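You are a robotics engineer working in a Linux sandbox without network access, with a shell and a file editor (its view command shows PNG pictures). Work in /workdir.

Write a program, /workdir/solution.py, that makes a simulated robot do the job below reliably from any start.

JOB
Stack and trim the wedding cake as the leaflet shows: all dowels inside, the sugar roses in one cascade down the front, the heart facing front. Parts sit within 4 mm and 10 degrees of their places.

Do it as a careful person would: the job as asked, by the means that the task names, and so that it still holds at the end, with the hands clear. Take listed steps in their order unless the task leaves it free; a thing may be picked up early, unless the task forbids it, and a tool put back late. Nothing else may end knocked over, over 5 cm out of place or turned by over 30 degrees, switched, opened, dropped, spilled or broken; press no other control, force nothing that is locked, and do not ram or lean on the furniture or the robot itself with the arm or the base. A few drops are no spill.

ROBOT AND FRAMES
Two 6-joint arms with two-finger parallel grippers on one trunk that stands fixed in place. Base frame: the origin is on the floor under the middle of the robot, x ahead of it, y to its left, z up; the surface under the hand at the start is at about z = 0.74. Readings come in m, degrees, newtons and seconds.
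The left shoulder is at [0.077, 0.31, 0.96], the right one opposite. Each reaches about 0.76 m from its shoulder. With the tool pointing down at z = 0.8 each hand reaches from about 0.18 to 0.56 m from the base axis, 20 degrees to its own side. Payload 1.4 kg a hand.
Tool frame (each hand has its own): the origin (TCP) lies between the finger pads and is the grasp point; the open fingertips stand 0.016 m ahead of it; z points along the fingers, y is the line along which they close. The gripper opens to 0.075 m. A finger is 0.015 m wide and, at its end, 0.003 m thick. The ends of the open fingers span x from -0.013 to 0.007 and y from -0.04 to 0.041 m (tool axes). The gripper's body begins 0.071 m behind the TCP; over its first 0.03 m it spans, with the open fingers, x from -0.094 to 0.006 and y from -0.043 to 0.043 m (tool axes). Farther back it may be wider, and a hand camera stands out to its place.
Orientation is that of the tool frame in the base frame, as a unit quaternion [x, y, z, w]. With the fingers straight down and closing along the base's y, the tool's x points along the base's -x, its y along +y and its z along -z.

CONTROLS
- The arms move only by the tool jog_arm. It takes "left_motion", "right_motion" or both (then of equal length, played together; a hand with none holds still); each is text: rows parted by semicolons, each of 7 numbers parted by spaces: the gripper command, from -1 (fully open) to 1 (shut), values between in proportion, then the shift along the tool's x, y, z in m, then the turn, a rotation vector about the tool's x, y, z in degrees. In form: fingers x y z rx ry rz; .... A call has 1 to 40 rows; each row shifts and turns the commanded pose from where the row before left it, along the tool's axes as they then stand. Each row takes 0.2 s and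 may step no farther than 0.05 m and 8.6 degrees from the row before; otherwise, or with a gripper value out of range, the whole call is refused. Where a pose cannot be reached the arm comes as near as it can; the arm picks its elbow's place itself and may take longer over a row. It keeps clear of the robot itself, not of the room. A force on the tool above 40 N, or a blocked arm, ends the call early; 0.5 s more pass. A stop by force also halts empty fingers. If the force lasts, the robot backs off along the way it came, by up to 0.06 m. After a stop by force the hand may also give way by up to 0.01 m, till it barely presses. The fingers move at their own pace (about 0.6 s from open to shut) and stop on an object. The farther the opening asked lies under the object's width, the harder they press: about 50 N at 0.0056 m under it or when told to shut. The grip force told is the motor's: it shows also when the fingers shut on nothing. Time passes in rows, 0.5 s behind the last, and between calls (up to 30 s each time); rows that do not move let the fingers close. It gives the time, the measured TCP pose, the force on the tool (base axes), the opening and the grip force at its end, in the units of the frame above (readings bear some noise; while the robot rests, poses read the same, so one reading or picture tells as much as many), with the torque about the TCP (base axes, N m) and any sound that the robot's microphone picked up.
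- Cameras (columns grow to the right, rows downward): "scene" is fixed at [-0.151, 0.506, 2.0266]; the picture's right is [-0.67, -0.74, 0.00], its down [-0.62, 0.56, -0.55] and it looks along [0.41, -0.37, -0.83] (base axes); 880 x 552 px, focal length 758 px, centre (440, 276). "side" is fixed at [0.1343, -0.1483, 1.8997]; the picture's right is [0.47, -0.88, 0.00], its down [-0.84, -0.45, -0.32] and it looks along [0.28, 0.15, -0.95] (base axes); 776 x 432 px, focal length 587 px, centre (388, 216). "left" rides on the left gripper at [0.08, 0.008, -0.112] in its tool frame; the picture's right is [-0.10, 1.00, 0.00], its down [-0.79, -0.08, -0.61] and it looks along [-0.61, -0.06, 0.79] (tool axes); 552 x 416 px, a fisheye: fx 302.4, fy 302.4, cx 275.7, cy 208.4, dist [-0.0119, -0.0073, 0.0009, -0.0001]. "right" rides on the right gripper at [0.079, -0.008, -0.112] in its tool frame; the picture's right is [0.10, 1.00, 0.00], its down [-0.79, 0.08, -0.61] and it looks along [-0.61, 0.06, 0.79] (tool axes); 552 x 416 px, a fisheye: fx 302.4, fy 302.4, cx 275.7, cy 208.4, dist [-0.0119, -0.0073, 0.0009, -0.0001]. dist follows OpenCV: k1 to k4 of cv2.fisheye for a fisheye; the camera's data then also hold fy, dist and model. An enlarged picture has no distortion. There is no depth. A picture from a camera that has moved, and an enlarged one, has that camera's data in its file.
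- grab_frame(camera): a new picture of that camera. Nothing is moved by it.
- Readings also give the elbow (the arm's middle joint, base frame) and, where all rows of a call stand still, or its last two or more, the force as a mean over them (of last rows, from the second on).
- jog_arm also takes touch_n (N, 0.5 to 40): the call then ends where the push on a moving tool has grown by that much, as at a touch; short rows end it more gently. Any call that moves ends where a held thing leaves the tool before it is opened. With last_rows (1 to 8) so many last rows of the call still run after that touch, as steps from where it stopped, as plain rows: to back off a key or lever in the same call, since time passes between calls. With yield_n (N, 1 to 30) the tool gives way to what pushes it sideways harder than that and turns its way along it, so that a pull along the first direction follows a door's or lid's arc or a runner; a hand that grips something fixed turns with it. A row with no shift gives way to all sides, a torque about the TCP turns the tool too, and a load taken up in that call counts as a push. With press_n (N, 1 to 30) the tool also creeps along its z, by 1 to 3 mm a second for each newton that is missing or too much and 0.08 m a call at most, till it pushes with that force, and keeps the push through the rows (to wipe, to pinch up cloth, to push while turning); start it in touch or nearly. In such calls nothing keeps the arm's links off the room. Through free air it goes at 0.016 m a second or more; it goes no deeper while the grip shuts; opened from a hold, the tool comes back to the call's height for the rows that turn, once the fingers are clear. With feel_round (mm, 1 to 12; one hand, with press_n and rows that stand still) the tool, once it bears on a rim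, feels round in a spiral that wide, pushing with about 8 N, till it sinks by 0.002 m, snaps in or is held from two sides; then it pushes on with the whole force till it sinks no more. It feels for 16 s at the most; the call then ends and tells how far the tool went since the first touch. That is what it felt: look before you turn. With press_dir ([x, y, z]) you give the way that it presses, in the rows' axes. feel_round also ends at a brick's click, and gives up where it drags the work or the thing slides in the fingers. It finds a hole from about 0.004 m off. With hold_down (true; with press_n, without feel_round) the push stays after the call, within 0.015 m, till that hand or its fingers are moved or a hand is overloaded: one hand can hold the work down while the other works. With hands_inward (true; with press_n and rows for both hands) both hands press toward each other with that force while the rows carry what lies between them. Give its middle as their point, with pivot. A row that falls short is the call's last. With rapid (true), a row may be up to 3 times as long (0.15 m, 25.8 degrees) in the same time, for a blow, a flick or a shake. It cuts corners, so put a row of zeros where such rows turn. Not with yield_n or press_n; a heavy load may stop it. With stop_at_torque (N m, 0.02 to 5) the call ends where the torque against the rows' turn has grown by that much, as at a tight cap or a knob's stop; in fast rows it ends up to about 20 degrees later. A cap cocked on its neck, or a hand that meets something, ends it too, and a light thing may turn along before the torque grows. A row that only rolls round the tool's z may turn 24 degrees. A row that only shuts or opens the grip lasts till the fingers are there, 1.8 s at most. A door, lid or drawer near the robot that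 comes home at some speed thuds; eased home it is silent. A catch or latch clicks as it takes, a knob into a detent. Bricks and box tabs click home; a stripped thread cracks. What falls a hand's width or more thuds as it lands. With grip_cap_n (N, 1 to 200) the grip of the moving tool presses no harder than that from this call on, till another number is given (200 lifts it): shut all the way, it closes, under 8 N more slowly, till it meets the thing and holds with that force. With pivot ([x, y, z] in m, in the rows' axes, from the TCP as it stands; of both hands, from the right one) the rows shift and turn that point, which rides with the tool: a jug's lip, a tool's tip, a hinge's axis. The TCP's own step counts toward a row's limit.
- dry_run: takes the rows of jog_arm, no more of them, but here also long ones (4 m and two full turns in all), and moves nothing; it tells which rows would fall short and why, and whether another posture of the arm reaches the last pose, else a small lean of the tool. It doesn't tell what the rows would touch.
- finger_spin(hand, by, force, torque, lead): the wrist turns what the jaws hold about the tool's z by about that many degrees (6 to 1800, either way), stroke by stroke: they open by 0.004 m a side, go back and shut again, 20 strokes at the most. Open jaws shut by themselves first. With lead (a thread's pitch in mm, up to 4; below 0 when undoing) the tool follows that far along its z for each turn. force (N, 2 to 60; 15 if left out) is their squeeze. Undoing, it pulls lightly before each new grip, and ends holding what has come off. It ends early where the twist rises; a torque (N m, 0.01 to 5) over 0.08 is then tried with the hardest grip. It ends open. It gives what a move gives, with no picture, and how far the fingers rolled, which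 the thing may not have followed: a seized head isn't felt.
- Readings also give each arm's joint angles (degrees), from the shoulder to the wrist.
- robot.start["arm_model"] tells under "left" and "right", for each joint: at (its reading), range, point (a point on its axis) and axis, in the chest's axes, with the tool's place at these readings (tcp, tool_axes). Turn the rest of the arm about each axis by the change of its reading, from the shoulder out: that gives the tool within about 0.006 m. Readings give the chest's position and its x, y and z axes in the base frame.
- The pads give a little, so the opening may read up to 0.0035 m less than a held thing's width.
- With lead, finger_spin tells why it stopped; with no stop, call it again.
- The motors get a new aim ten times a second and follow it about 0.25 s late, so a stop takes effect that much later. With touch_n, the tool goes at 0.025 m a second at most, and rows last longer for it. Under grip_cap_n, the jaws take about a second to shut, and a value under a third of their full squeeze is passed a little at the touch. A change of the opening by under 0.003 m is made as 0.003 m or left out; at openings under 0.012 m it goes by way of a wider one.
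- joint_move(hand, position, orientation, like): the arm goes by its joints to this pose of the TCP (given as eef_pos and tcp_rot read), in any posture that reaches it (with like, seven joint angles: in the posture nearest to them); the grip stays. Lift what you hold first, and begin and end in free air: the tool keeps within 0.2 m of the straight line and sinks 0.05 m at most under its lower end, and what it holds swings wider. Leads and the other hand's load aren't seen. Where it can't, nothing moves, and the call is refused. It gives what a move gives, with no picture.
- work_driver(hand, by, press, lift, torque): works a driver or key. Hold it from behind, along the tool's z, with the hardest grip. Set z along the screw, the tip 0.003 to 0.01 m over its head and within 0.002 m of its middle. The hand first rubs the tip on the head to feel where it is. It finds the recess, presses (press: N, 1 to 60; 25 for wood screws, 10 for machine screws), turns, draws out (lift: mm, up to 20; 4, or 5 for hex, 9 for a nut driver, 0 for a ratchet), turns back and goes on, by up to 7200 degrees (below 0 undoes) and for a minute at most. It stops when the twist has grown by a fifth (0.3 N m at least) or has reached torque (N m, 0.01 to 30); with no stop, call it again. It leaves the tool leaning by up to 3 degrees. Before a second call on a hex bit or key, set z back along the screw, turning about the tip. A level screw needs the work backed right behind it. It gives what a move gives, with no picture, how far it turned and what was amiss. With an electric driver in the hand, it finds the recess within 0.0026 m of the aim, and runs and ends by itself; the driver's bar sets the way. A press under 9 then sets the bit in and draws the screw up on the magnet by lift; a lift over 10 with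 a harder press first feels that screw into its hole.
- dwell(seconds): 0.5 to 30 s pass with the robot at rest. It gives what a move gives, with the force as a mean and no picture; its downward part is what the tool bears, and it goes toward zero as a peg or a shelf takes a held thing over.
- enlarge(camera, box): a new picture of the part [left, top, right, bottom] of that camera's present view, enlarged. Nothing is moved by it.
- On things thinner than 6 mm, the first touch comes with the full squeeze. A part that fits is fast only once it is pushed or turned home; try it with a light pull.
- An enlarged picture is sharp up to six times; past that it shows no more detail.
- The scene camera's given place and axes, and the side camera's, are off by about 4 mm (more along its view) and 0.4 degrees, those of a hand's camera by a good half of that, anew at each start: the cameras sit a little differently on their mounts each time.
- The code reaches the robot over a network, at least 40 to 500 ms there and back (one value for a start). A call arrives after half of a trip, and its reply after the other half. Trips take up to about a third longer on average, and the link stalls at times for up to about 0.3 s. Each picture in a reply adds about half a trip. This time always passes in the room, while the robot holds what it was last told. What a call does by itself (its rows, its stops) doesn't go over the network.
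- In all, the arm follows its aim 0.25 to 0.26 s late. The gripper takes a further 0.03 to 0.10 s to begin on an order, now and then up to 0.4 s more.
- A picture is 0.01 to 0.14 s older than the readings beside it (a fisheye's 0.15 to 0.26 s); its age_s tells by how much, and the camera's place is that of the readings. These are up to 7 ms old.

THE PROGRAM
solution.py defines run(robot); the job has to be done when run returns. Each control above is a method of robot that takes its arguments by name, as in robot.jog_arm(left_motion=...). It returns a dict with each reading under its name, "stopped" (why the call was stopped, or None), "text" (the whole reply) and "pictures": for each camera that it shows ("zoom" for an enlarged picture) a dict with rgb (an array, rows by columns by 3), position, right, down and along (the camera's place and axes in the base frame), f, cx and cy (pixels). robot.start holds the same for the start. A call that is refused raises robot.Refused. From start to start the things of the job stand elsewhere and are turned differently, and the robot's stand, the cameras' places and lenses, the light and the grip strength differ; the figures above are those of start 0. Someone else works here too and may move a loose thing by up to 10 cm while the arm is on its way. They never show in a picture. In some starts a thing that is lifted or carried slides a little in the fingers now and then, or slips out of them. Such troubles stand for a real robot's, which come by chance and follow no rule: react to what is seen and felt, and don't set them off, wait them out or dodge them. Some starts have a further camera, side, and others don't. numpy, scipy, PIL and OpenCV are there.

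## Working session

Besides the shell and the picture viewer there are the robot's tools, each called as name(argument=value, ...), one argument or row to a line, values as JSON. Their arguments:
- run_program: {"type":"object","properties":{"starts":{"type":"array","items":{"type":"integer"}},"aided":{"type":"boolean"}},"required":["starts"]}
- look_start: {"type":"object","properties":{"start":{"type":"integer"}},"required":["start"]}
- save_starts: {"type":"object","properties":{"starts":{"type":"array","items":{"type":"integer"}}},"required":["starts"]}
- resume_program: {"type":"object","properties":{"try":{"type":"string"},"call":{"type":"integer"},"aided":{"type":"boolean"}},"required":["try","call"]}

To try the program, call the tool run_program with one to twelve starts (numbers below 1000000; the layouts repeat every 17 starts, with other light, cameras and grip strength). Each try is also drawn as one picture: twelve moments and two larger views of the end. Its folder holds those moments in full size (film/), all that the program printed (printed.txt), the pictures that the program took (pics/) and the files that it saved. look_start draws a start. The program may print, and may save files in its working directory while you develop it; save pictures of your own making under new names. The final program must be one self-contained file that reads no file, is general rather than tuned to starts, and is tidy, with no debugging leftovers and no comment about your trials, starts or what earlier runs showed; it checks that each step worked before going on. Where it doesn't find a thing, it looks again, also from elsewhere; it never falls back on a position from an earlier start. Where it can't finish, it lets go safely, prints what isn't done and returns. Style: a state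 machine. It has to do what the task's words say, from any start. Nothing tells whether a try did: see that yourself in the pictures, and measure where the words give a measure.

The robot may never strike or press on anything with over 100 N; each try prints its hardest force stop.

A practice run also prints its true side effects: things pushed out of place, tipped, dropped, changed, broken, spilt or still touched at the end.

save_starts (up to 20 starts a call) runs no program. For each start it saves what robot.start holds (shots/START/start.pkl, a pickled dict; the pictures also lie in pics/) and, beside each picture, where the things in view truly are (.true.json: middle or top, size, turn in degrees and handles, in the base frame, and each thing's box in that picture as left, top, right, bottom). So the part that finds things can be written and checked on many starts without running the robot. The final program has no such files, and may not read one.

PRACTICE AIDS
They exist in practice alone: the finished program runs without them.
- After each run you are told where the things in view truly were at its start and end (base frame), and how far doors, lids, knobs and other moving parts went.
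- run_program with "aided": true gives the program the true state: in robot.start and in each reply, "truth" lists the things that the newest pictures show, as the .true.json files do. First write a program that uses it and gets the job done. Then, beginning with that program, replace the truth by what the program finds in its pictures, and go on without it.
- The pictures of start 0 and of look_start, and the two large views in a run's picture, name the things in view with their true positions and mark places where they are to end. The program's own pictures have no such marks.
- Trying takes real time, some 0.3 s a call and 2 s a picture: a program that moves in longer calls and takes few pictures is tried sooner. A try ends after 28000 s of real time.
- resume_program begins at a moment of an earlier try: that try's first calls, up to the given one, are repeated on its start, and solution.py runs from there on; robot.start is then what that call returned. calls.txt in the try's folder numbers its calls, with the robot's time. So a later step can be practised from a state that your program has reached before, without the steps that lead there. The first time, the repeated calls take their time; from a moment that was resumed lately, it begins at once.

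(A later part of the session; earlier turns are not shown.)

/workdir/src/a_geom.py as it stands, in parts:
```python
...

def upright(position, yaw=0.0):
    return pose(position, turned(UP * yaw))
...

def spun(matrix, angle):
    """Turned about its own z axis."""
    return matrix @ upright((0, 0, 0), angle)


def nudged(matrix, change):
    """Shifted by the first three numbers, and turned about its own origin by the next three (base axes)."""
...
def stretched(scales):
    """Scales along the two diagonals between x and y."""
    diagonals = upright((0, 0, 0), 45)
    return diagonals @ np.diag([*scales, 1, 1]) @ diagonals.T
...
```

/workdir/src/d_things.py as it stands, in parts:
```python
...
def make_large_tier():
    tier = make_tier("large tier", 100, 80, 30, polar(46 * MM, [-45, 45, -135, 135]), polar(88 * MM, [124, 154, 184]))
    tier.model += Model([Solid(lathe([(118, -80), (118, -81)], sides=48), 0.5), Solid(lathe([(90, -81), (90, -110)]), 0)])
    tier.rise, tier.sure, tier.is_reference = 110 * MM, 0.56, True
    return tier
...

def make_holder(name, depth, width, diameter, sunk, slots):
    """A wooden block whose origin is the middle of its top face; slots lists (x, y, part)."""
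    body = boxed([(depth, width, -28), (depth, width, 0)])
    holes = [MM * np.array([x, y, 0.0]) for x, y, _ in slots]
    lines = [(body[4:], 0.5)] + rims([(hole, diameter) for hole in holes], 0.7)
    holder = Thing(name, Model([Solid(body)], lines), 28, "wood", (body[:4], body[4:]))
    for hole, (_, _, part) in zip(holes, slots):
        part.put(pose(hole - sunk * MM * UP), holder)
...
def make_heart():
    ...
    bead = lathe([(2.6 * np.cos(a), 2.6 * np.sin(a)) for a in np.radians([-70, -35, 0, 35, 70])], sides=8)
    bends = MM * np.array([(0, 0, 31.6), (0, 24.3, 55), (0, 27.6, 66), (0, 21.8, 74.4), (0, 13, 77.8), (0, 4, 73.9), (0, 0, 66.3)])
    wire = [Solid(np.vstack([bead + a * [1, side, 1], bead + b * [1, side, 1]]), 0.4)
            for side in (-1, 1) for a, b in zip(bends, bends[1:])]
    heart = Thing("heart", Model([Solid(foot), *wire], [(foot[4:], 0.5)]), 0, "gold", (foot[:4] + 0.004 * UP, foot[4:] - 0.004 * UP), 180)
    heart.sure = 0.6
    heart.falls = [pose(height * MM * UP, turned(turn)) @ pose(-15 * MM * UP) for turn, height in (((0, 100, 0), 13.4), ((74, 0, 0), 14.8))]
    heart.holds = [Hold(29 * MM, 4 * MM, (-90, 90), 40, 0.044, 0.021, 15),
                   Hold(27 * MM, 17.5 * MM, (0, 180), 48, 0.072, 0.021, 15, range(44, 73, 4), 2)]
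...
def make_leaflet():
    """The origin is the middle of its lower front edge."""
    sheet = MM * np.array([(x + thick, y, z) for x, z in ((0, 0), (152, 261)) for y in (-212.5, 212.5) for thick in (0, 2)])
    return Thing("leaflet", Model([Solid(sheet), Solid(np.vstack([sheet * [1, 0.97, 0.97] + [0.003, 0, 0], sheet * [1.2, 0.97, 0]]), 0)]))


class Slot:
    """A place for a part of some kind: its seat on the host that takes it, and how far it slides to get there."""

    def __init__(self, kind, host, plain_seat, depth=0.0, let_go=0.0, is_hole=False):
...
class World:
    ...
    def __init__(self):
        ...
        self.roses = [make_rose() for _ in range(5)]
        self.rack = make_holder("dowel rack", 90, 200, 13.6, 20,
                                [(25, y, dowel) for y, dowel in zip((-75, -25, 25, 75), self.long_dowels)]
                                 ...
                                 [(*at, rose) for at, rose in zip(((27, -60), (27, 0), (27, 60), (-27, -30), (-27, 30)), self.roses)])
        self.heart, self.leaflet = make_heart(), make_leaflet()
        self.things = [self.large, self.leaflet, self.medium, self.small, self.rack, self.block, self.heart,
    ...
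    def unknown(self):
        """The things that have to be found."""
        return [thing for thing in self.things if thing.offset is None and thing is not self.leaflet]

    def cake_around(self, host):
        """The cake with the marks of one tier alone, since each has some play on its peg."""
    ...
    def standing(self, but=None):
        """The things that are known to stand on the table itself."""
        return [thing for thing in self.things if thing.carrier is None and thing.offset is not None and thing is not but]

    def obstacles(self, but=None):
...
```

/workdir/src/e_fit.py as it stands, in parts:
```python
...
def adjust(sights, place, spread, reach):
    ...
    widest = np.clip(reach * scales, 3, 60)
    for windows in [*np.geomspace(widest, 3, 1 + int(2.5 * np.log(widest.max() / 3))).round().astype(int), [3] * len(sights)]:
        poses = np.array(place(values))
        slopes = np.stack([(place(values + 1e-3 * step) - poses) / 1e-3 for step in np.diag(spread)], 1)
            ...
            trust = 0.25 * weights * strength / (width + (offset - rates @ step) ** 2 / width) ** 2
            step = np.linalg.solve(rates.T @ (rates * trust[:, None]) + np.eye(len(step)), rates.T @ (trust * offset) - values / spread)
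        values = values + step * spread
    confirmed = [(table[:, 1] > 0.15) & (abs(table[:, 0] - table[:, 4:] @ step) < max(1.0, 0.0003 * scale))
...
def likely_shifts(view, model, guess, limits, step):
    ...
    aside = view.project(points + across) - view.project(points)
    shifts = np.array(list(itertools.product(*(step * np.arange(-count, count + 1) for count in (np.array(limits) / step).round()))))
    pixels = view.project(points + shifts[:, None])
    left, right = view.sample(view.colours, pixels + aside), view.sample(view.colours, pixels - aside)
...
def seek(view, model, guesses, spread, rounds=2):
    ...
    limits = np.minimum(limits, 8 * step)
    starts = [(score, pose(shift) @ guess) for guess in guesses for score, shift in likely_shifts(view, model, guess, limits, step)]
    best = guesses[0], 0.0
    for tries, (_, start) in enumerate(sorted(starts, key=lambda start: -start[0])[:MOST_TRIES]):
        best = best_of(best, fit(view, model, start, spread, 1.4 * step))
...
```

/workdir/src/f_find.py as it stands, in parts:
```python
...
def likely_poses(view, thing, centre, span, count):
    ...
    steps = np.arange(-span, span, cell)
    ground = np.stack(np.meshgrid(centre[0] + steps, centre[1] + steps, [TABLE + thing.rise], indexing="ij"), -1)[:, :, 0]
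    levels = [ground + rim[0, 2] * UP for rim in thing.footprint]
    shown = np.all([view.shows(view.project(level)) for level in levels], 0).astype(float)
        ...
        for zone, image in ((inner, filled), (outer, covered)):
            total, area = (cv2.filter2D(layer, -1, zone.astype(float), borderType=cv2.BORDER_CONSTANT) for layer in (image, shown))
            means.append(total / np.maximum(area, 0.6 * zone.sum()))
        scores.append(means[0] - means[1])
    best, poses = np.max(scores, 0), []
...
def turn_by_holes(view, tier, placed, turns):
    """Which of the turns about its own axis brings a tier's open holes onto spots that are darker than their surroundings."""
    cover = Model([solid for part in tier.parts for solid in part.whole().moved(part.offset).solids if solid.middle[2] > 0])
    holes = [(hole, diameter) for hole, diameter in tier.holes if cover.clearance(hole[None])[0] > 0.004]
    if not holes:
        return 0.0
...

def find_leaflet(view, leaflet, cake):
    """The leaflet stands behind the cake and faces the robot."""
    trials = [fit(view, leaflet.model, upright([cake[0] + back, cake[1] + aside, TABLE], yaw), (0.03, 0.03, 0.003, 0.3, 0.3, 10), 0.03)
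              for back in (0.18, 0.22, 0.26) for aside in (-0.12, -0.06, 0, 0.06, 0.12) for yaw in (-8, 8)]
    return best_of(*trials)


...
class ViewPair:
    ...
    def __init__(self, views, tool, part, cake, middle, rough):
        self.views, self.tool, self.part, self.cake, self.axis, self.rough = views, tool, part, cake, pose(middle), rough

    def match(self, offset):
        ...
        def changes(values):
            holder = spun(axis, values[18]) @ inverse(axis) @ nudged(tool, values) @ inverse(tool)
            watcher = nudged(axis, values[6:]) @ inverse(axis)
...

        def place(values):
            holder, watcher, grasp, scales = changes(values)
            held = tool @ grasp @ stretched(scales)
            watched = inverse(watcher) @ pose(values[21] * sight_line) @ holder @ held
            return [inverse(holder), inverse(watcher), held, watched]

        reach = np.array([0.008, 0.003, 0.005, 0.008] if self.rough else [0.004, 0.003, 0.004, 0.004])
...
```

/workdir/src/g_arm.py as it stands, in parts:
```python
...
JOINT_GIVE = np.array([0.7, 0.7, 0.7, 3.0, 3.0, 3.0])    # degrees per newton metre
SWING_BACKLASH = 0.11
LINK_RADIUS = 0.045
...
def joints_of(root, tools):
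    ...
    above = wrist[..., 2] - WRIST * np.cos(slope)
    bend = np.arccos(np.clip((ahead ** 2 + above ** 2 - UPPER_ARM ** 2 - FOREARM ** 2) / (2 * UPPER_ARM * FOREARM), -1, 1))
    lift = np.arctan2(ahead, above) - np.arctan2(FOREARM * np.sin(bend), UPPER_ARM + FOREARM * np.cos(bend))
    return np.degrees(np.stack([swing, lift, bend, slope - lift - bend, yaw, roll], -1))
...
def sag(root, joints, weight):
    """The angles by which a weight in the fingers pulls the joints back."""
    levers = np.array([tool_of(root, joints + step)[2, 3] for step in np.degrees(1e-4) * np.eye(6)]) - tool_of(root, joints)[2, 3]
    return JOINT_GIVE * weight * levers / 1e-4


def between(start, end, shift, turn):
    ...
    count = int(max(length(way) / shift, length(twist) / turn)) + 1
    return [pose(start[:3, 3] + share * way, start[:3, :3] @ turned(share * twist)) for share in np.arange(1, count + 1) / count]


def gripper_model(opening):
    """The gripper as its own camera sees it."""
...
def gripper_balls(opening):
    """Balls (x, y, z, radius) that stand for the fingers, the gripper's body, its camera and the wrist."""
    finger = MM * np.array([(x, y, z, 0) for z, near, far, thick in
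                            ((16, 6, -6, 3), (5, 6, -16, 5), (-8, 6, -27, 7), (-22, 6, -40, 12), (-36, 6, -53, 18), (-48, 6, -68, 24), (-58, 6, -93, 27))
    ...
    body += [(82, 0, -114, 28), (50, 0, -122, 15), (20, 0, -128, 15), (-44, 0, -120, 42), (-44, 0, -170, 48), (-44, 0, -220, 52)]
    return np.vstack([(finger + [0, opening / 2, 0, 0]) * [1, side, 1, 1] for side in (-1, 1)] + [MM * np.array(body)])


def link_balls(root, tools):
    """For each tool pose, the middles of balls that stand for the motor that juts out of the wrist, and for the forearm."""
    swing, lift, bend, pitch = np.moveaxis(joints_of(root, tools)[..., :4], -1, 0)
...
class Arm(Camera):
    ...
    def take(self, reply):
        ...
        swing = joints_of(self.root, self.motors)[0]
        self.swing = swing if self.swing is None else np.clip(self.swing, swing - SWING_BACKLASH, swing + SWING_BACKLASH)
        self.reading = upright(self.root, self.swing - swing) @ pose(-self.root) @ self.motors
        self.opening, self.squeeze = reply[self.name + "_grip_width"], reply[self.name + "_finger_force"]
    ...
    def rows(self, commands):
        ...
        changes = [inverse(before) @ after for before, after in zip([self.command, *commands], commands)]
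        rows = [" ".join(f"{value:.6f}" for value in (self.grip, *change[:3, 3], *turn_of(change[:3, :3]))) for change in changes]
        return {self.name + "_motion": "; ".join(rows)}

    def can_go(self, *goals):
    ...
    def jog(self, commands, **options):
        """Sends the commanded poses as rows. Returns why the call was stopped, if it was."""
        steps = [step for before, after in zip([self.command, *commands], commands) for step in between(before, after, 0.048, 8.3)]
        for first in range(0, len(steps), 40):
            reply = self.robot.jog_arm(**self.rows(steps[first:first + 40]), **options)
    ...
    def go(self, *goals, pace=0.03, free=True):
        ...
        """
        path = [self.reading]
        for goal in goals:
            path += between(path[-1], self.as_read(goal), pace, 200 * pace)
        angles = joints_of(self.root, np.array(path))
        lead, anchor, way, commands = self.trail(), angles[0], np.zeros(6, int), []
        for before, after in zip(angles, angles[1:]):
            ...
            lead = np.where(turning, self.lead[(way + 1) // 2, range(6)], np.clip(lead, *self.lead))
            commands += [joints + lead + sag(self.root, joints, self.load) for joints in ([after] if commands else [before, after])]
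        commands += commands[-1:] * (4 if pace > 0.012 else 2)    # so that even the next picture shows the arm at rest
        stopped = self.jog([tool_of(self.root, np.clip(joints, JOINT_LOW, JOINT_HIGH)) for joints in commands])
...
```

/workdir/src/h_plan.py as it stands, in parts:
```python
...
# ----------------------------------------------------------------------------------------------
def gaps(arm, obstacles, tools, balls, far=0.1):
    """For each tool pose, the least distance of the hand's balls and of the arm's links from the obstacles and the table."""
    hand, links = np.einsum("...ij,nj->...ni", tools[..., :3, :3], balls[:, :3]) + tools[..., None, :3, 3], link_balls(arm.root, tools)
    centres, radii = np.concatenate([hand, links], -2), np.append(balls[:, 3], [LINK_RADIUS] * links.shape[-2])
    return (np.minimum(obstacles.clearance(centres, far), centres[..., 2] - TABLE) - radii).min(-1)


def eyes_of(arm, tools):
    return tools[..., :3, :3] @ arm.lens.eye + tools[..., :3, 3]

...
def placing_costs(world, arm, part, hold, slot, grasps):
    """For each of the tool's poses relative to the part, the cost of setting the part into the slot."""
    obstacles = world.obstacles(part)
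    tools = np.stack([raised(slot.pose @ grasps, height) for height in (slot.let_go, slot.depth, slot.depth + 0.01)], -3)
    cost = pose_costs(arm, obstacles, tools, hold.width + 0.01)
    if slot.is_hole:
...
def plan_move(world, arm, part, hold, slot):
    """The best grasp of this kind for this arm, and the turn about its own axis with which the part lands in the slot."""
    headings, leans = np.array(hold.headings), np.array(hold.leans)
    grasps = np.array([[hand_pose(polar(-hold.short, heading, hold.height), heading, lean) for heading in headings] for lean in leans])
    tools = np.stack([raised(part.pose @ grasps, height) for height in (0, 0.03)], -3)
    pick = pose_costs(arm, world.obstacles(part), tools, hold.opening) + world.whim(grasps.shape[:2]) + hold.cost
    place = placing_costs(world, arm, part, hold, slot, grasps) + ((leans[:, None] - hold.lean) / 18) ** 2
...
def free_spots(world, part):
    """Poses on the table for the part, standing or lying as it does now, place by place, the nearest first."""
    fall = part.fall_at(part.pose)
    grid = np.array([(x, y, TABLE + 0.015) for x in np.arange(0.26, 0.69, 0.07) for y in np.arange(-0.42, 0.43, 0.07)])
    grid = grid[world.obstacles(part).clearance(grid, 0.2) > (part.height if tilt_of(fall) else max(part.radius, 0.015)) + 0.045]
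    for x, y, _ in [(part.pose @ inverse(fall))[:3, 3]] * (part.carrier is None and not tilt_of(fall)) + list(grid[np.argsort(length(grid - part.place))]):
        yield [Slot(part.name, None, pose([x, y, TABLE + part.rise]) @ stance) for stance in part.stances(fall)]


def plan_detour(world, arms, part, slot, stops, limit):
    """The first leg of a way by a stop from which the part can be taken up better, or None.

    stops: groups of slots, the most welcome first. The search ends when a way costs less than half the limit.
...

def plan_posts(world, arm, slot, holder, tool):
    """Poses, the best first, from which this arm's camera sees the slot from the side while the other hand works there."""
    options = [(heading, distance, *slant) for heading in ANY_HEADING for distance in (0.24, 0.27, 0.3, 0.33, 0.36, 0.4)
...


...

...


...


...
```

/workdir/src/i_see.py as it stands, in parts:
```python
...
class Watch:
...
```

```bash
cd /workdir && python - <<'E'
import sys; sys.path.insert(0,'tools')
from ed import *
A='src/a_geom.py'; D='src/d_things.py'; Ef='src/e_fit.py'; F='src/f_find.py'; G='src/g_arm.py'; H='src/h_plan.py'; I='src/i_see.py'; J='src/j_work.py'
sub(A,'''def spun(matrix, angle):
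    """Turned about its own z axis."""
    return matrix @ upright((0, 0, 0), angle)


''','')
sub(A,'''def upright(position, yaw=0.0):''','''def yawed(angle):
    return pose(axes=turned(UP * angle))


def upright(position, yaw=0.0):''')
sub(A,'diagonals = upright((0, 0, 0), 45)','diagonals = yawed(45)')
sub(I,'placed = spun(placed, turn_by_holes(clear, tier, placed, np.arange(-10, 10.1, 0.25)))','placed = placed @ yawed(turn_by_holes(clear, tier, placed, np.arange(-10, 10.1, 0.25)))')
sub(F,'spun(axis, values[18])','axis @ yawed(values[18])')
import glob
for f in glob.glob('src/*.py'):
    s=open(f).read(); open(f,'w').write(s.replace('upright((0, 0, 0), ','yawed('))
# ---- things
sub(D,'''    tier.model += Model([Solid(lathe([(118, -80), (118, -81)], sides=48), 0.5), Solid(lathe([(90, -81), (90, -110)]), 0)])
''','''    plate, stand = lathe([(118, -80), (118, -81)], sides=48), lathe([(90, -81), (90, -110)])
    tier.model += Model([Solid(plate, 0.5), Solid(stand, 0)])
''')
sub(D,'''    bends = MM * np.array([(0, 0, 31.6), (0, 24.3, 55), (0, 27.6, 66), (0, 21.8, 74.4), (0, 13, 77.8), (0, 4, 73.9), (0, 0, 66.3)])
''','''    bends = MM * np.array([(0, 0, 31.6), (0, 24.3, 55), (0, 27.6, 66), (0, 21.8, 74.4),
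                           (0, 13, 77.8), (0, 4, 73.9), (0, 0, 66.3)])
''')
sub(D,'''    heart = Thing("heart", Model([Solid(foot), *wire], [(foot[4:], 0.5)]), 0, "gold", (foot[:4] + 0.004 * UP, foot[4:] - 0.004 * UP), 180)
''','''    footprint = foot[:4] + 0.004 * UP, foot[4:] - 0.004 * UP
    heart = Thing("heart", Model([Solid(foot), *wire], [(foot[4:], 0.5)]), 0, "gold", footprint, 180)
''')
sub(D,'''    heart.falls = [pose(height * MM * UP, turned(turn)) @ pose(-15 * MM * UP) for turn, height in (((0, 100, 0), 13.4), ((74, 0, 0), 14.8))]
''','''    flat, on_edge = pose(13.4 * MM * UP, turned((0, 100, 0))), pose(14.8 * MM * UP, turned((74, 0, 0)))
    heart.falls = [fall @ pose(-15 * MM * UP) for fall in (flat, on_edge)]
''')
between(D,'    sheet = MM * np.array','\n\nclass Slot','''    sheet = MM * np.array([(x + thick, y, z) for x, z in ((0, 0), (152, 261))
                           for y in (-212.5, 212.5) for thick in (0, 2)])
    easel = np.vstack([sheet * [1, 0.97, 0.97] + [0.003, 0, 0], sheet * [1.2, 0.97, 0]])
    return Thing("leaflet", Model([Solid(sheet), Solid(easel, 0)]))
''')
between(D,'        self.rack = make_holder(','        self.heart, self.leaflet','''        in_rack = (25, -75), (25, -25), (25, 25), (25, 75), (-25, -50), (-25, 0), (-25, 50)
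        in_block = (27, -60), (27, 0), (27, 60), (-27, -30), (-27, 30)
        self.rack = make_holder("dowel rack", 90, 200, 13.6, 20, in_rack, self.long_dowels + self.short_dowels)
        self.block = make_holder("flower block", 95, 170, 7.6, 16, in_block, self.roses)
''')
sub(D,'''def make_holder(name, depth, width, diameter, sunk, slots):
    """A wooden block whose origin is the middle of its top face; slots lists (x, y, part)."""''','''def make_holder(name, depth, width, diameter, sunk, spots, parts):
    """A wooden block whose origin is the middle of its top face, with a part in a hole at each spot."""''')
sub(D,'for x, y, _ in slots]','for x, y in spots]')
sub(D,'for hole, (_, _, part) in zip(holes, slots):','for hole, part in zip(holes, parts):')
sub(D,'''        return [thing for thing in self.things if thing.carrier is None and thing.offset is not None and thing is not but]
''','''        return [thing for thing in self.things
                if thing.carrier is None and thing.offset is not None and thing is not but]
''')
# ---- fit
sub(Ef,'''    for windows in [*np.geomspace(widest, 3, 1 + int(2.5 * np.log(widest.max() / 3))).round().astype(int), [3] * len(sights)]:
''','''    narrowing = np.geomspace(widest, 3, 1 + int(2.5 * np.log(widest.max() / 3))).round().astype(int)
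    for windows in [*narrowing, [3] * len(sights)]:
''')
sub(Ef,'''            step = np.linalg.solve(rates.T @ (rates * trust[:, None]) + np.eye(len(step)), rates.T @ (trust * offset) - values / spread)
''','''            stiffness = rates.T @ (rates * trust[:, None]) + np.eye(len(step))
            step = np.linalg.solve(stiffness, rates.T @ (trust * offset) - values / spread)
''')
sub(Ef,'''    shifts = np.array(list(itertools.product(*(step * np.arange(-count, count + 1) for count in (np.array(limits) / step).round()))))
''','''    counts = (np.array(limits) / step).round()
    shifts = np.array(list(itertools.product(*(step * np.arange(-count, count + 1) for count in counts))))
''')
sub(Ef,'''    starts = [(score, pose(shift) @ guess) for guess in guesses for score, shift in likely_shifts(view, model, guess, limits, step)]
''','''    starts = [(score, pose(shift) @ guess) for guess in guesses
              for score, shift in likely_shifts(view, model, guess, limits, step)]
''')
# ---- find
sub(F,'''    ground = np.stack(np.meshgrid(centre[0] + steps, centre[1] + steps, [TABLE + thing.rise], indexing="ij"), -1)[:, :, 0]
''','''    ground = np.stack(np.broadcast_arrays(centre[0] + steps[:, None], centre[1] + steps, TABLE + thing.rise), -1)
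''')
sub(F,'''            total, area = (cv2.filter2D(layer, -1, zone.astype(float), borderType=cv2.BORDER_CONSTANT) for layer in (image, shown))
''','''            total, area = (cv2.filter2D(layer, -1, zone.astype(float), borderType=cv2.BORDER_CONSTANT)
                           for layer in (image, shown))
''')
sub(F,'''"""Which of the turns about its own axis brings a tier's open holes onto spots that are darker than their surroundings."""''','''"""Which of the turns about its own axis brings a tier's open holes onto dark spots."""''')
sub(F,'''    cover = Model([solid for part in tier.parts for solid in part.whole().moved(part.offset).solids if solid.middle[2] > 0])
''','''    cover = Model([solid for part in tier.parts
                   for solid in part.whole().moved(part.offset).solids if solid.middle[2] > 0])
''')
sub(F,'''    trials = [fit(view, leaflet.model, upright([cake[0] + back, cake[1] + aside, TABLE], yaw), (0.03, 0.03, 0.003, 0.3, 0.3, 10), 0.03)
              for back in (0.18, 0.22, 0.26) for aside in (-0.12, -0.06, 0, 0.06, 0.12) for yaw in (-8, 8)]
    return best_of(*trials)
''','''    guesses = [upright([cake[0] + back, cake[1] + aside, TABLE], yaw)
               for back in (0.18, 0.22, 0.26) for aside in (-0.12, -0.06, 0, 0.06, 0.12) for yaw in (-8, 8)]
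    return best_of(*(fit(view, leaflet.model, guess, (0.03, 0.03, 0.003, 0.3, 0.3, 10), 0.03) for guess in guesses))
''')
sub(F,'''        self.views, self.tool, self.part, self.cake, self.axis, self.rough = views, tool, part, cake, pose(middle), rough
''','''        self.views, self.tool, self.part, self.rough = views, tool, part, rough
        self.cake, self.axis = cake, pose(middle)
''')
# ---- arm
sub(G,'''    bend = np.arccos(np.clip((ahead ** 2 + above ** 2 - UPPER_ARM ** 2 - FOREARM ** 2) / (2 * UPPER_ARM * FOREARM), -1, 1))
''','''    stretch = (ahead ** 2 + above ** 2 - UPPER_ARM ** 2 - FOREARM ** 2) / (2 * UPPER_ARM * FOREARM)
    bend = np.arccos(np.clip(stretch, -1, 1))
''')
sub(G,'''    levers = np.array([tool_of(root, joints + step)[2, 3] for step in np.degrees(1e-4) * np.eye(6)]) - tool_of(root, joints)[2, 3]
    return JOINT_GIVE * weight * levers / 1e-4
''','''    heights = np.array([tool_of(root, joints + step)[2, 3] for step in np.degrees(1e-4) * np.eye(6)])
    return JOINT_GIVE * weight * (heights - tool_of(root, joints)[2, 3]) / 1e-4
''')
sub(G,'''    return [pose(start[:3, 3] + share * way, start[:3, :3] @ turned(share * twist)) for share in np.arange(1, count + 1) / count]
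''','''    return [pose(start[:3, 3] + share * way, start[:3, :3] @ turned(share * twist))
            for share in np.arange(1, count + 1) / count]
''')
between(G,'    finger = MM * np.array([(x, y, z, 0)','    return np.vstack([(finger','''    sections = ((16, 6, -6, 3), (5, 6, -16, 5), (-8, 6, -27, 7), (-22, 6, -40, 12),
                (-36, 6, -53, 18), (-48, 6, -68, 24), (-58, 6, -93, 27))
    finger = MM * np.array([(x, y, z, 0) for z, near, far, thick in sections
                            for x, y in ((near, 0), (near, thick), (far, 0), (far, 2 + thick / 3))])
    body = [(x, y, -80, 18) for x in (-78, -44, -10) for y in (-32, 0, 32)]
    camera = [(82, 0, -114, 28), (50, 0, -122, 15), (20, 0, -128, 15)]
    wrist = [(-44, 0, -120, 42), (-44, 0, -170, 48), (-44, 0, -220, 52)]
''')
sub(G,'''    return np.vstack([(finger + [0, opening / 2, 0, 0]) * [1, side, 1, 1] for side in (-1, 1)] + [MM * np.array(body)])
''','''    fingers = [(finger + [0, opening / 2, 0, 0]) * [1, side, 1, 1] for side in (-1, 1)]
    return np.vstack([*fingers, MM * np.array(body + camera + wrist)])
''')
sub(G,'"""For each tool pose, the middles of balls that stand for the motor that juts out of the wrist, and for the forearm."""','"""For each tool pose, the middles of balls that stand for the wrist\'s jutting motor and for the forearm."""')
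sub(G,'''        self.swing = swing if self.swing is None else np.clip(self.swing, swing - SWING_BACKLASH, swing + SWING_BACKLASH)
''','''        self.swing = swing if self.swing is None else swing + np.clip(self.swing - swing, -SWING_PLAY, SWING_PLAY)
''')
sub(G,'SWING_BACKLASH = 0.11','SWING_PLAY = 0.11                                        # degrees by which the first joint follows its motor late')
sub(G,'''        rows = [" ".join(f"{value:.6f}" for value in (self.grip, *change[:3, 3], *turn_of(change[:3, :3]))) for change in changes]
        return {self.name + "_motion": "; ".join(rows)}
''','''        rows = [(self.grip, *change[:3, 3], *turn_of(change[:3, :3])) for change in changes]
        return {self.name + "_motion": "; ".join(" ".join(f"{value:.6f}" for value in row) for row in rows)}
''')
sub(G,'''        steps = [step for before, after in zip([self.command, *commands], commands) for step in between(before, after, 0.048, 8.3)]
''','''        steps = path_through([self.command, *commands], 0.048, 8.3)
''')
sub(G,'''def gripper_model(opening):''','''def path_through(poses, shift, turn):
    return [step for start, end in zip(poses, poses[1:]) for step in between(start, end, shift, turn)]


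def gripper_model(opening):''')
sub(G,'''        path = [self.reading]
        for goal in goals:
            path += between(path[-1], self.as_read(goal), pace, 200 * pace)
        angles = joints_of(self.root, np.array(path))
''','''        path = path_through([self.reading, *map(self.as_read, goals)], pace, 200 * pace)
        angles = joints_of(self.root, np.array([self.reading, *path]))
''')
sub(G,'''            commands += [joints + lead + sag(self.root, joints, self.load) for joints in ([after] if commands else [before, after])]
''','''            for joints in [after] if commands else [before, after]:
                commands.append(joints + lead + sag(self.root, joints, self.load))
''')
# ---- plan
between(H,'def gaps(','def eyes_of','''def gaps(arm, obstacles, tools, balls, far=0.1):
    """For each tool pose, the least distance of the hand's balls and the arm's links from obstacles and table."""
    hand = np.einsum("...ij,nj->...ni", tools[..., :3, :3], balls[:, :3]) + tools[..., None, :3, 3]
    links = link_balls(arm.root, tools)
    centres, radii = np.concatenate([hand, links], -2), np.append(balls[:, 3], [LINK_RADIUS] * links.shape[-2])
    return (np.minimum(obstacles.clearance(centres, far), centres[..., 2] - TABLE) - radii).min(-1)


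''')
sub(H,'''    obstacles = world.obstacles(part)
    tools = np.stack([raised(slot.pose @ grasps, height) for height in (slot.let_go, slot.depth, slot.depth + 0.01)], -3)
''','''    obstacles, heights = world.obstacles(part), (slot.let_go, slot.depth, slot.depth + 0.01)
    tools = np.stack([raised(slot.pose @ grasps, height) for height in heights], -3)
''')
sub(H,'"""The best grasp of this kind for this arm, and the turn about its own axis with which the part lands in the slot."""','"""The best grasp of this kind for this arm, and the turn about its own axis with which the part lands."""')
sub(H,'''    grasps = np.array([[hand_pose(polar(-hold.short, heading, hold.height), heading, lean) for heading in headings] for lean in leans])
''','''    grasps = np.array([[hand_pose(polar(-hold.short, heading, hold.height), heading, lean) for heading in headings]
                       for lean in leans])
''')
between(H,'    fall = part.fall_at(part.pose)\n    grid','\n\ndef plan_detour','''    fall = part.fall_at(part.pose)
    room = (part.height if tilt_of(fall) else max(part.radius, 0.015)) + 0.045
    grid = np.array([(x, y, TABLE + 0.015) for x in np.arange(0.26, 0.69, 0.07) for y in np.arange(-0.42, 0.43, 0.07)])
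    spots = sorted(grid[world.obstacles(part).clearance(grid, 0.2) > room], key=lambda spot: length(spot - part.place))
    if part.carrier is None and not tilt_of(fall):
        spots.insert(0, part.place)
    for x, y, _ in spots:
        yield [Slot(part.name, None, pose([x, y, TABLE + part.rise]) @ stance) for stance in part.stances(fall)]
''')
between(H,'def plan_posts(','def within_reach','''def plan_posts(world, arm, slot, holder, tool):
    """Poses, the best first, from which this arm's camera sees the slot from the side while the other hand is there."""
    options = [(heading, distance, *slant) for heading in ANY_HEADING for distance in (0.24, 0.27, 0.3, 0.33, 0.36, 0.4)
               for slant in ((35, 32), (45, 23), (52, 20))]
    headings, distances, leans, slopes = np.array(options).T
    eyes = slot.mouth + polar(-distances, headings, distances * np.tan(np.radians(slopes)))
    tools = np.array([hand_pose(*aim) for aim in zip(eyes, headings, leans)]) @ pose(-arm.lens.eye)
    heading, obstacles, balls = heading_and_lean(tool)[0], world.obstacles(), gripper_balls(WIDE_OPEN)
    aside = wrap(heading - headings) * np.sign(arm.root[1])
    cost = ((aside - 85) / 25) ** 2 + 8 * abs(distances - 0.3) + ((leans - 43) / 12) ** 2
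    cost += strain(arm, tools) + world.whim(len(tools))
    tools, eyes, cost = (values[cost < 15] for values in (tools, eyes, cost))
    hand = holder.bulk() + holder.bulk(tool) + holder.bulk(pose(polar(-0.05, heading, 0.04)) @ tool)
    cost += 8 * shade(obstacles, slot.mouth + 0.002 * UP, eyes)
    cost += 20 * ramp(gaps(arm, obstacles, tools, balls), 0.045, 0.01)
    cost += 8 * ramp(gaps(arm, hand, tools, balls, 0.14), 0.07, 0.0)
    note('post', np.sort(cost)[:4], np.array(heading_and_lean(tools[cost.argmin()])))
    return tools[np.argsort(cost)[:15]]


''')
between(H,'def plan_standoff(','def plan_route','''def plan_standoff(arm, goal, obstacles, target):
    """A pose near the goal with the target in view, and room for the error of an arm that has not yet looked there."""
    shifts = np.array([polar(aside, heading, up) for aside in (0, 0.02, 0.04, 0.07)
                       for heading in range(0, 360, 45) for up in (0, 0.02, 0.04)])
    tools = np.array([pose(shift) @ goal for shift in shifts])
    off_centre = np.degrees(np.arccos(unit(target - eyes_of(arm, tools)) @ goal[:3, :3] @ arm.lens.axes[2]))
    cost = np.minimum(strain(arm, tools), 20) / 2 + 25 * length(shifts) + 6 * ramp(off_centre, 29, 44)
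    return tools[np.argmin(cost + 10 * ramp(gaps(arm, obstacles, tools, arm.balls()), 0.026, 0))]


def plan_retreat(arm, obstacles):
    """A short straight way out from between the things, within the plane of the fingers."""
    heading = heading_and_lean(arm.pose)[0]
    ways = [(polar(-np.cos(slope), heading, np.sin(slope)), lean)
            for lean in (0, 10, -10) for slope in np.radians([60, 90, 35, 10])]
    tools = np.array([[pose(0.06 * share * way) @ arm.pose @ pose(axes=turned([0, -share * lean, 0]))
                       for share in (1 / 3, 2 / 3, 1)] for way, lean in ways])
    cost = np.minimum(strain(arm, tools[:, -1]), 20) + [abs(lean) / 10 for _, lean in ways]
    return tools[np.argmin(cost + 5 * ramp(gaps(arm, obstacles, tools, arm.balls()), 0.02, -0.005).sum(1)), -1]


''')
sub(H,'np.array([step for a, b in zip([start, *route], route) for step in between(a, b, 0.015, 5)])','np.array(path_through([start, *route], 0.015, 5))')
# ---- see
sub(I,'''            if quality > thing.sure and in_view > 0.45 and tilt_of(placed @ inverse(thing.fall_at(placed))) < 3 * camera.slack[1] + 1:
''','''            tilt = tilt_of(placed @ inverse(thing.fall_at(placed)))
            if quality > thing.sure and in_view > 0.45 and tilt < 3 * camera.slack[1] + 1:
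''')
sub(I,'"""The leaflet only has to be kept clear of; if no camera shows it, that goes for all the room close behind the cake."""','"""The leaflet has to be kept clear of; if no camera shows it, that goes for the room close behind the cake."""')
between(I,'        view = self.screened(arm.look(), thing)\n        placed, quality = fit(view, thing.whole()','        if quality < 0.75 * thing.sure','''        placed, quality = refind(self.screened(arm.look(), thing), thing, (0.004, 1.0, 0.005), (0.006, 1.5))
''')
between(I,'            clear = self.screened(view, cake)\n','            view, trials = view.moved','''            placed = refind(self.screened(view, cake), cake, (0.002, 0.3, 0.004), (0.008, 1.0))[0]
''')
sub(F,'''def find_leaflet(''','''def refind(view, thing, narrow, wide):
    """The pose at which a picture shows a thing whose place is known, and how well.

    narrow: the shift and turn by which it is expected to be off, and the reach; wide: shift and turn for a second try.
    """
    best = fit(view, thing.whole(), thing.pose, np.repeat(narrow[:2], 3), narrow[2])
    return best if best[1] >= thing.sure else best_of(best, seek(view, thing.whole(), [thing.pose], np.repeat(wide, 3)))


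def find_leaflet(''')
sub(I,'''        values, (quality,) = adjust([(view, tier.model)], lambda values: [nudged(placed, values) @ stretched(1 + values[6:])],
                                    (0.0007, 0.0007, 0.0005, 0.3, 0.3, 2, 0.02, 0.02), 0.005)
''','''        def place(values):
            return [nudged(placed, values) @ stretched(1 + values[6:])]

        spread = (0.0007, 0.0007, 0.0005, 0.3, 0.3, 2, 0.02, 0.02)
        values, (quality,) = adjust([(view, tier.model)], place, spread, 0.005)
''')
sub(I,'''            rose.pinkness += np.mean((view.likeness("pink", spots) - view.likeness("blue", spots)) * view.shows(view.project(spots)))
''','''            pinker = view.likeness("pink", spots) - view.likeness("blue", spots)
            rose.pinkness += np.mean(pinker * view.shows(view.project(spots)))
''')
# ---- work
sub(J,'''LOOKOUTS = [(0.3, 0.2, 1.08, -15, 25), (0.27, 0.44, 1.06, 20, 18), (0.22, 0.3, 1.04, -35, 20), (0.4, 0.38, 1.05, -40, 28)]
''','''# Poses of the left hand (x, y, z, heading, lean), to rest at and to look over the table from.
REST = (0.27, 0.44, 1.04, -25, 15)
LOOKOUTS = [(0.3, 0.2, 1.08, -15, 25), (0.27, 0.44, 1.06, 20, 18),
            (0.22, 0.3, 1.04, -35, 20), (0.4, 0.38, 1.05, -40, 28)]
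''')
sub(J,'self.hover(arm, 0.27, 0.44, 1.04, -25, 15, lowest)','self.hover(arm, *REST, lowest)')
sub(J,'''        moved = length(part.place - expected[:3, 3]) > 0.025 or length(turn_of((inverse(expected) @ part.pose)[:3, :3])) > 12
''','''        change = inverse(expected) @ part.pose
        moved = length(change[:3, 3]) > 0.025 or length(turn_of(change[:3, :3])) > 12
''')
sub(J,'''        self.origin = Slot(part.name, None, part.pose) if part.carrier is None else next(free_spots(self.world, part))[0]
''','''        on_table = part.carrier is None
        self.origin = Slot(part.name, None, part.pose) if on_table else next(free_spots(self.world, part))[0]
''')
between(J,'            self.move(arm, *[nudged(self.part.pose','        self.move(arm, self.tool_over(0.001)','''            vias = [nudged(self.part.pose, [0, 0, 0, 0, 0, share * turn]) for share in (1 / 3, 2 / 3)]
            self.move(arm, *(vias @ inverse(self.part.offset)), self.tool_over(0.012))
''')
sub(J,'"""Looks whether the part has come to rest on its seat. If it stands too high or the wrong way round, it is set anew."""','"""Looks whether the part rests on its seat. If it stands too high or the wrong way round, it is set anew."""')
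sub(J,'''            raise Trouble(f"the {part.name} " + ("faces the wrong way" if turn else f"stands {height / MM:.0f} mm too high"))
''','''            fault = "faces the wrong way" if turn else f"stands {height / MM:.0f} mm too high"
            raise Trouble(f"the {part.name} {fault}")
''')
sub(J,'"""Goes on with a part that is still held, now and then by way of a new grip; else clears the hand and looks around anew."""','"""Goes on with a part that is still held, now and then by a new grip; else clears the hand and looks anew."""')
E
cat > tools/lint.py <<'E'
"""long lines, unused names in the final build"""
import ast,re,sys
s=open('/workdir/solution.py').read(); t=ast.parse(s)
for i,l in enumerate(s.split('\n'),1):
    if len(l)>120 or l!=l.rstrip(): print('long/trailing',i,len(l),l[:150])
for f in ast.walk(t):
    if isinstance(f,ast.FunctionDef):
        st={n.id for n in ast.walk(f) if isinstance(n,ast.Name) and isinstance(n.ctx,ast.Store)}|{a.arg for a in f.args.args}
        ld={n.id for n in ast.walk(f) if isinstance(n,ast.Name) and isinstance(n.ctx,ast.Load)}
        if st-ld-{'_','self'}: print('unused in',f.name,st-ld-{'_','self'})
names=[n.name for n in ast.walk(t) if isinstance(n,(ast.FunctionDef,ast.ClassDef))]+[x.id for n in t.body if isinstance(n,ast.Assign) for x in ast.walk(n.targets[0]) if isinstance(x,ast.Name)]
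names+=[n.attr for n in ast.walk(t) if isinstance(n,ast.Attribute) and isinstance(n.ctx,ast.Store)]
loads={n.id for n in ast.walk(t) if isinstance(n,ast.Name) and isinstance(n.ctx,ast.Load)}|{n.attr for n in ast.walk(t) if isinstance(n,ast.Attribute) and isinstance(n.ctx,ast.Load)}
print('never read:',sorted({n for n in names if n not in loads and not n.startswith('__')}))
import builtins
defined={n.id for n in ast.walk(t) if isinstance(n,ast.Name) and isinstance(n.ctx,ast.Store)}|{a.arg for n in ast.walk(t) if isinstance(n,ast.arguments) for a in n.args+[x for x in (n.vararg,n.kwarg) if x]+n.kwonlyargs}|set(names)|{(a.asname or a.name) for n in t.body if isinstance(n,(ast.Import,ast.ImportFrom)) for a in n.names}|set(dir(builtins))|{n.name for n in ast.walk(t) if isinstance(n,ast.ExceptHandler)}
print('undefined:',{n.id for n in ast.walk(t) if isinstance(n,ast.Name)}-defined, len(s.split('\n')),'lines')
E
cat > build.sh <<'E'
#!/bin/bash
# build.sh [final] : assemble solution.py
cd /workdir
if [ "$1" = final ]; then cat src/*.py | grep -v 'note(' > solution.py; else cat src/*.py $1 tools/dev.py > solution.py; fi
python -c "compile(open('/workdir/solution.py').read(),'s','exec')"
E
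./build.sh final && python tools/lint.py
```

```text
never read: []
undefined: set() 1801 lines
```

```bash
cd /workdir && export OMP_NUM_THREADS=1 OPENBLAS_NUM_THREADS=1; grep -n "\.move(" tools/dev.py tools/rp.py tools/pl.py tools/v2.py tools/s1.py | cut -c1-120
(python tools/pl.py 0 7 14 16 > my/pa.txt &  python tools/bt.py 0.75 12 '050*' > my/bt_new.txt 2>&1; wait)
sed 's#/workdir/src/#/workdir/src_old/v29/#' tools/rp.py > /tmp/rp_old.py; sed 's#/workdir/tools/rp.py#/tmp/rp_old.py#' tools/bt.py > /tmp/bt_old.py; python /tmp/bt_old.py 0.75 12 '050*' > my/bt_old.txt 2>&1
wc -l my/bt_old.txt; diff <(sed 's/ [0-9.]*s$//' my/bt_old.txt) <(sed 's/ [0-9.]*s$//' my/bt_new.txt) | head -30
diff <(grep -E "^( 0| 7|14|16) " my/pl_after.txt | sed 's/ [0-9]*s$//') <(sed 's/ [0-9]*s$//' my/pa.txt) && echo plans same
```

```text
21 my/bt_old.txt
plans same
```

```bash
cd /workdir && cp -r src src_old/v30 && ./build.sh
```

```text
(no output)
```

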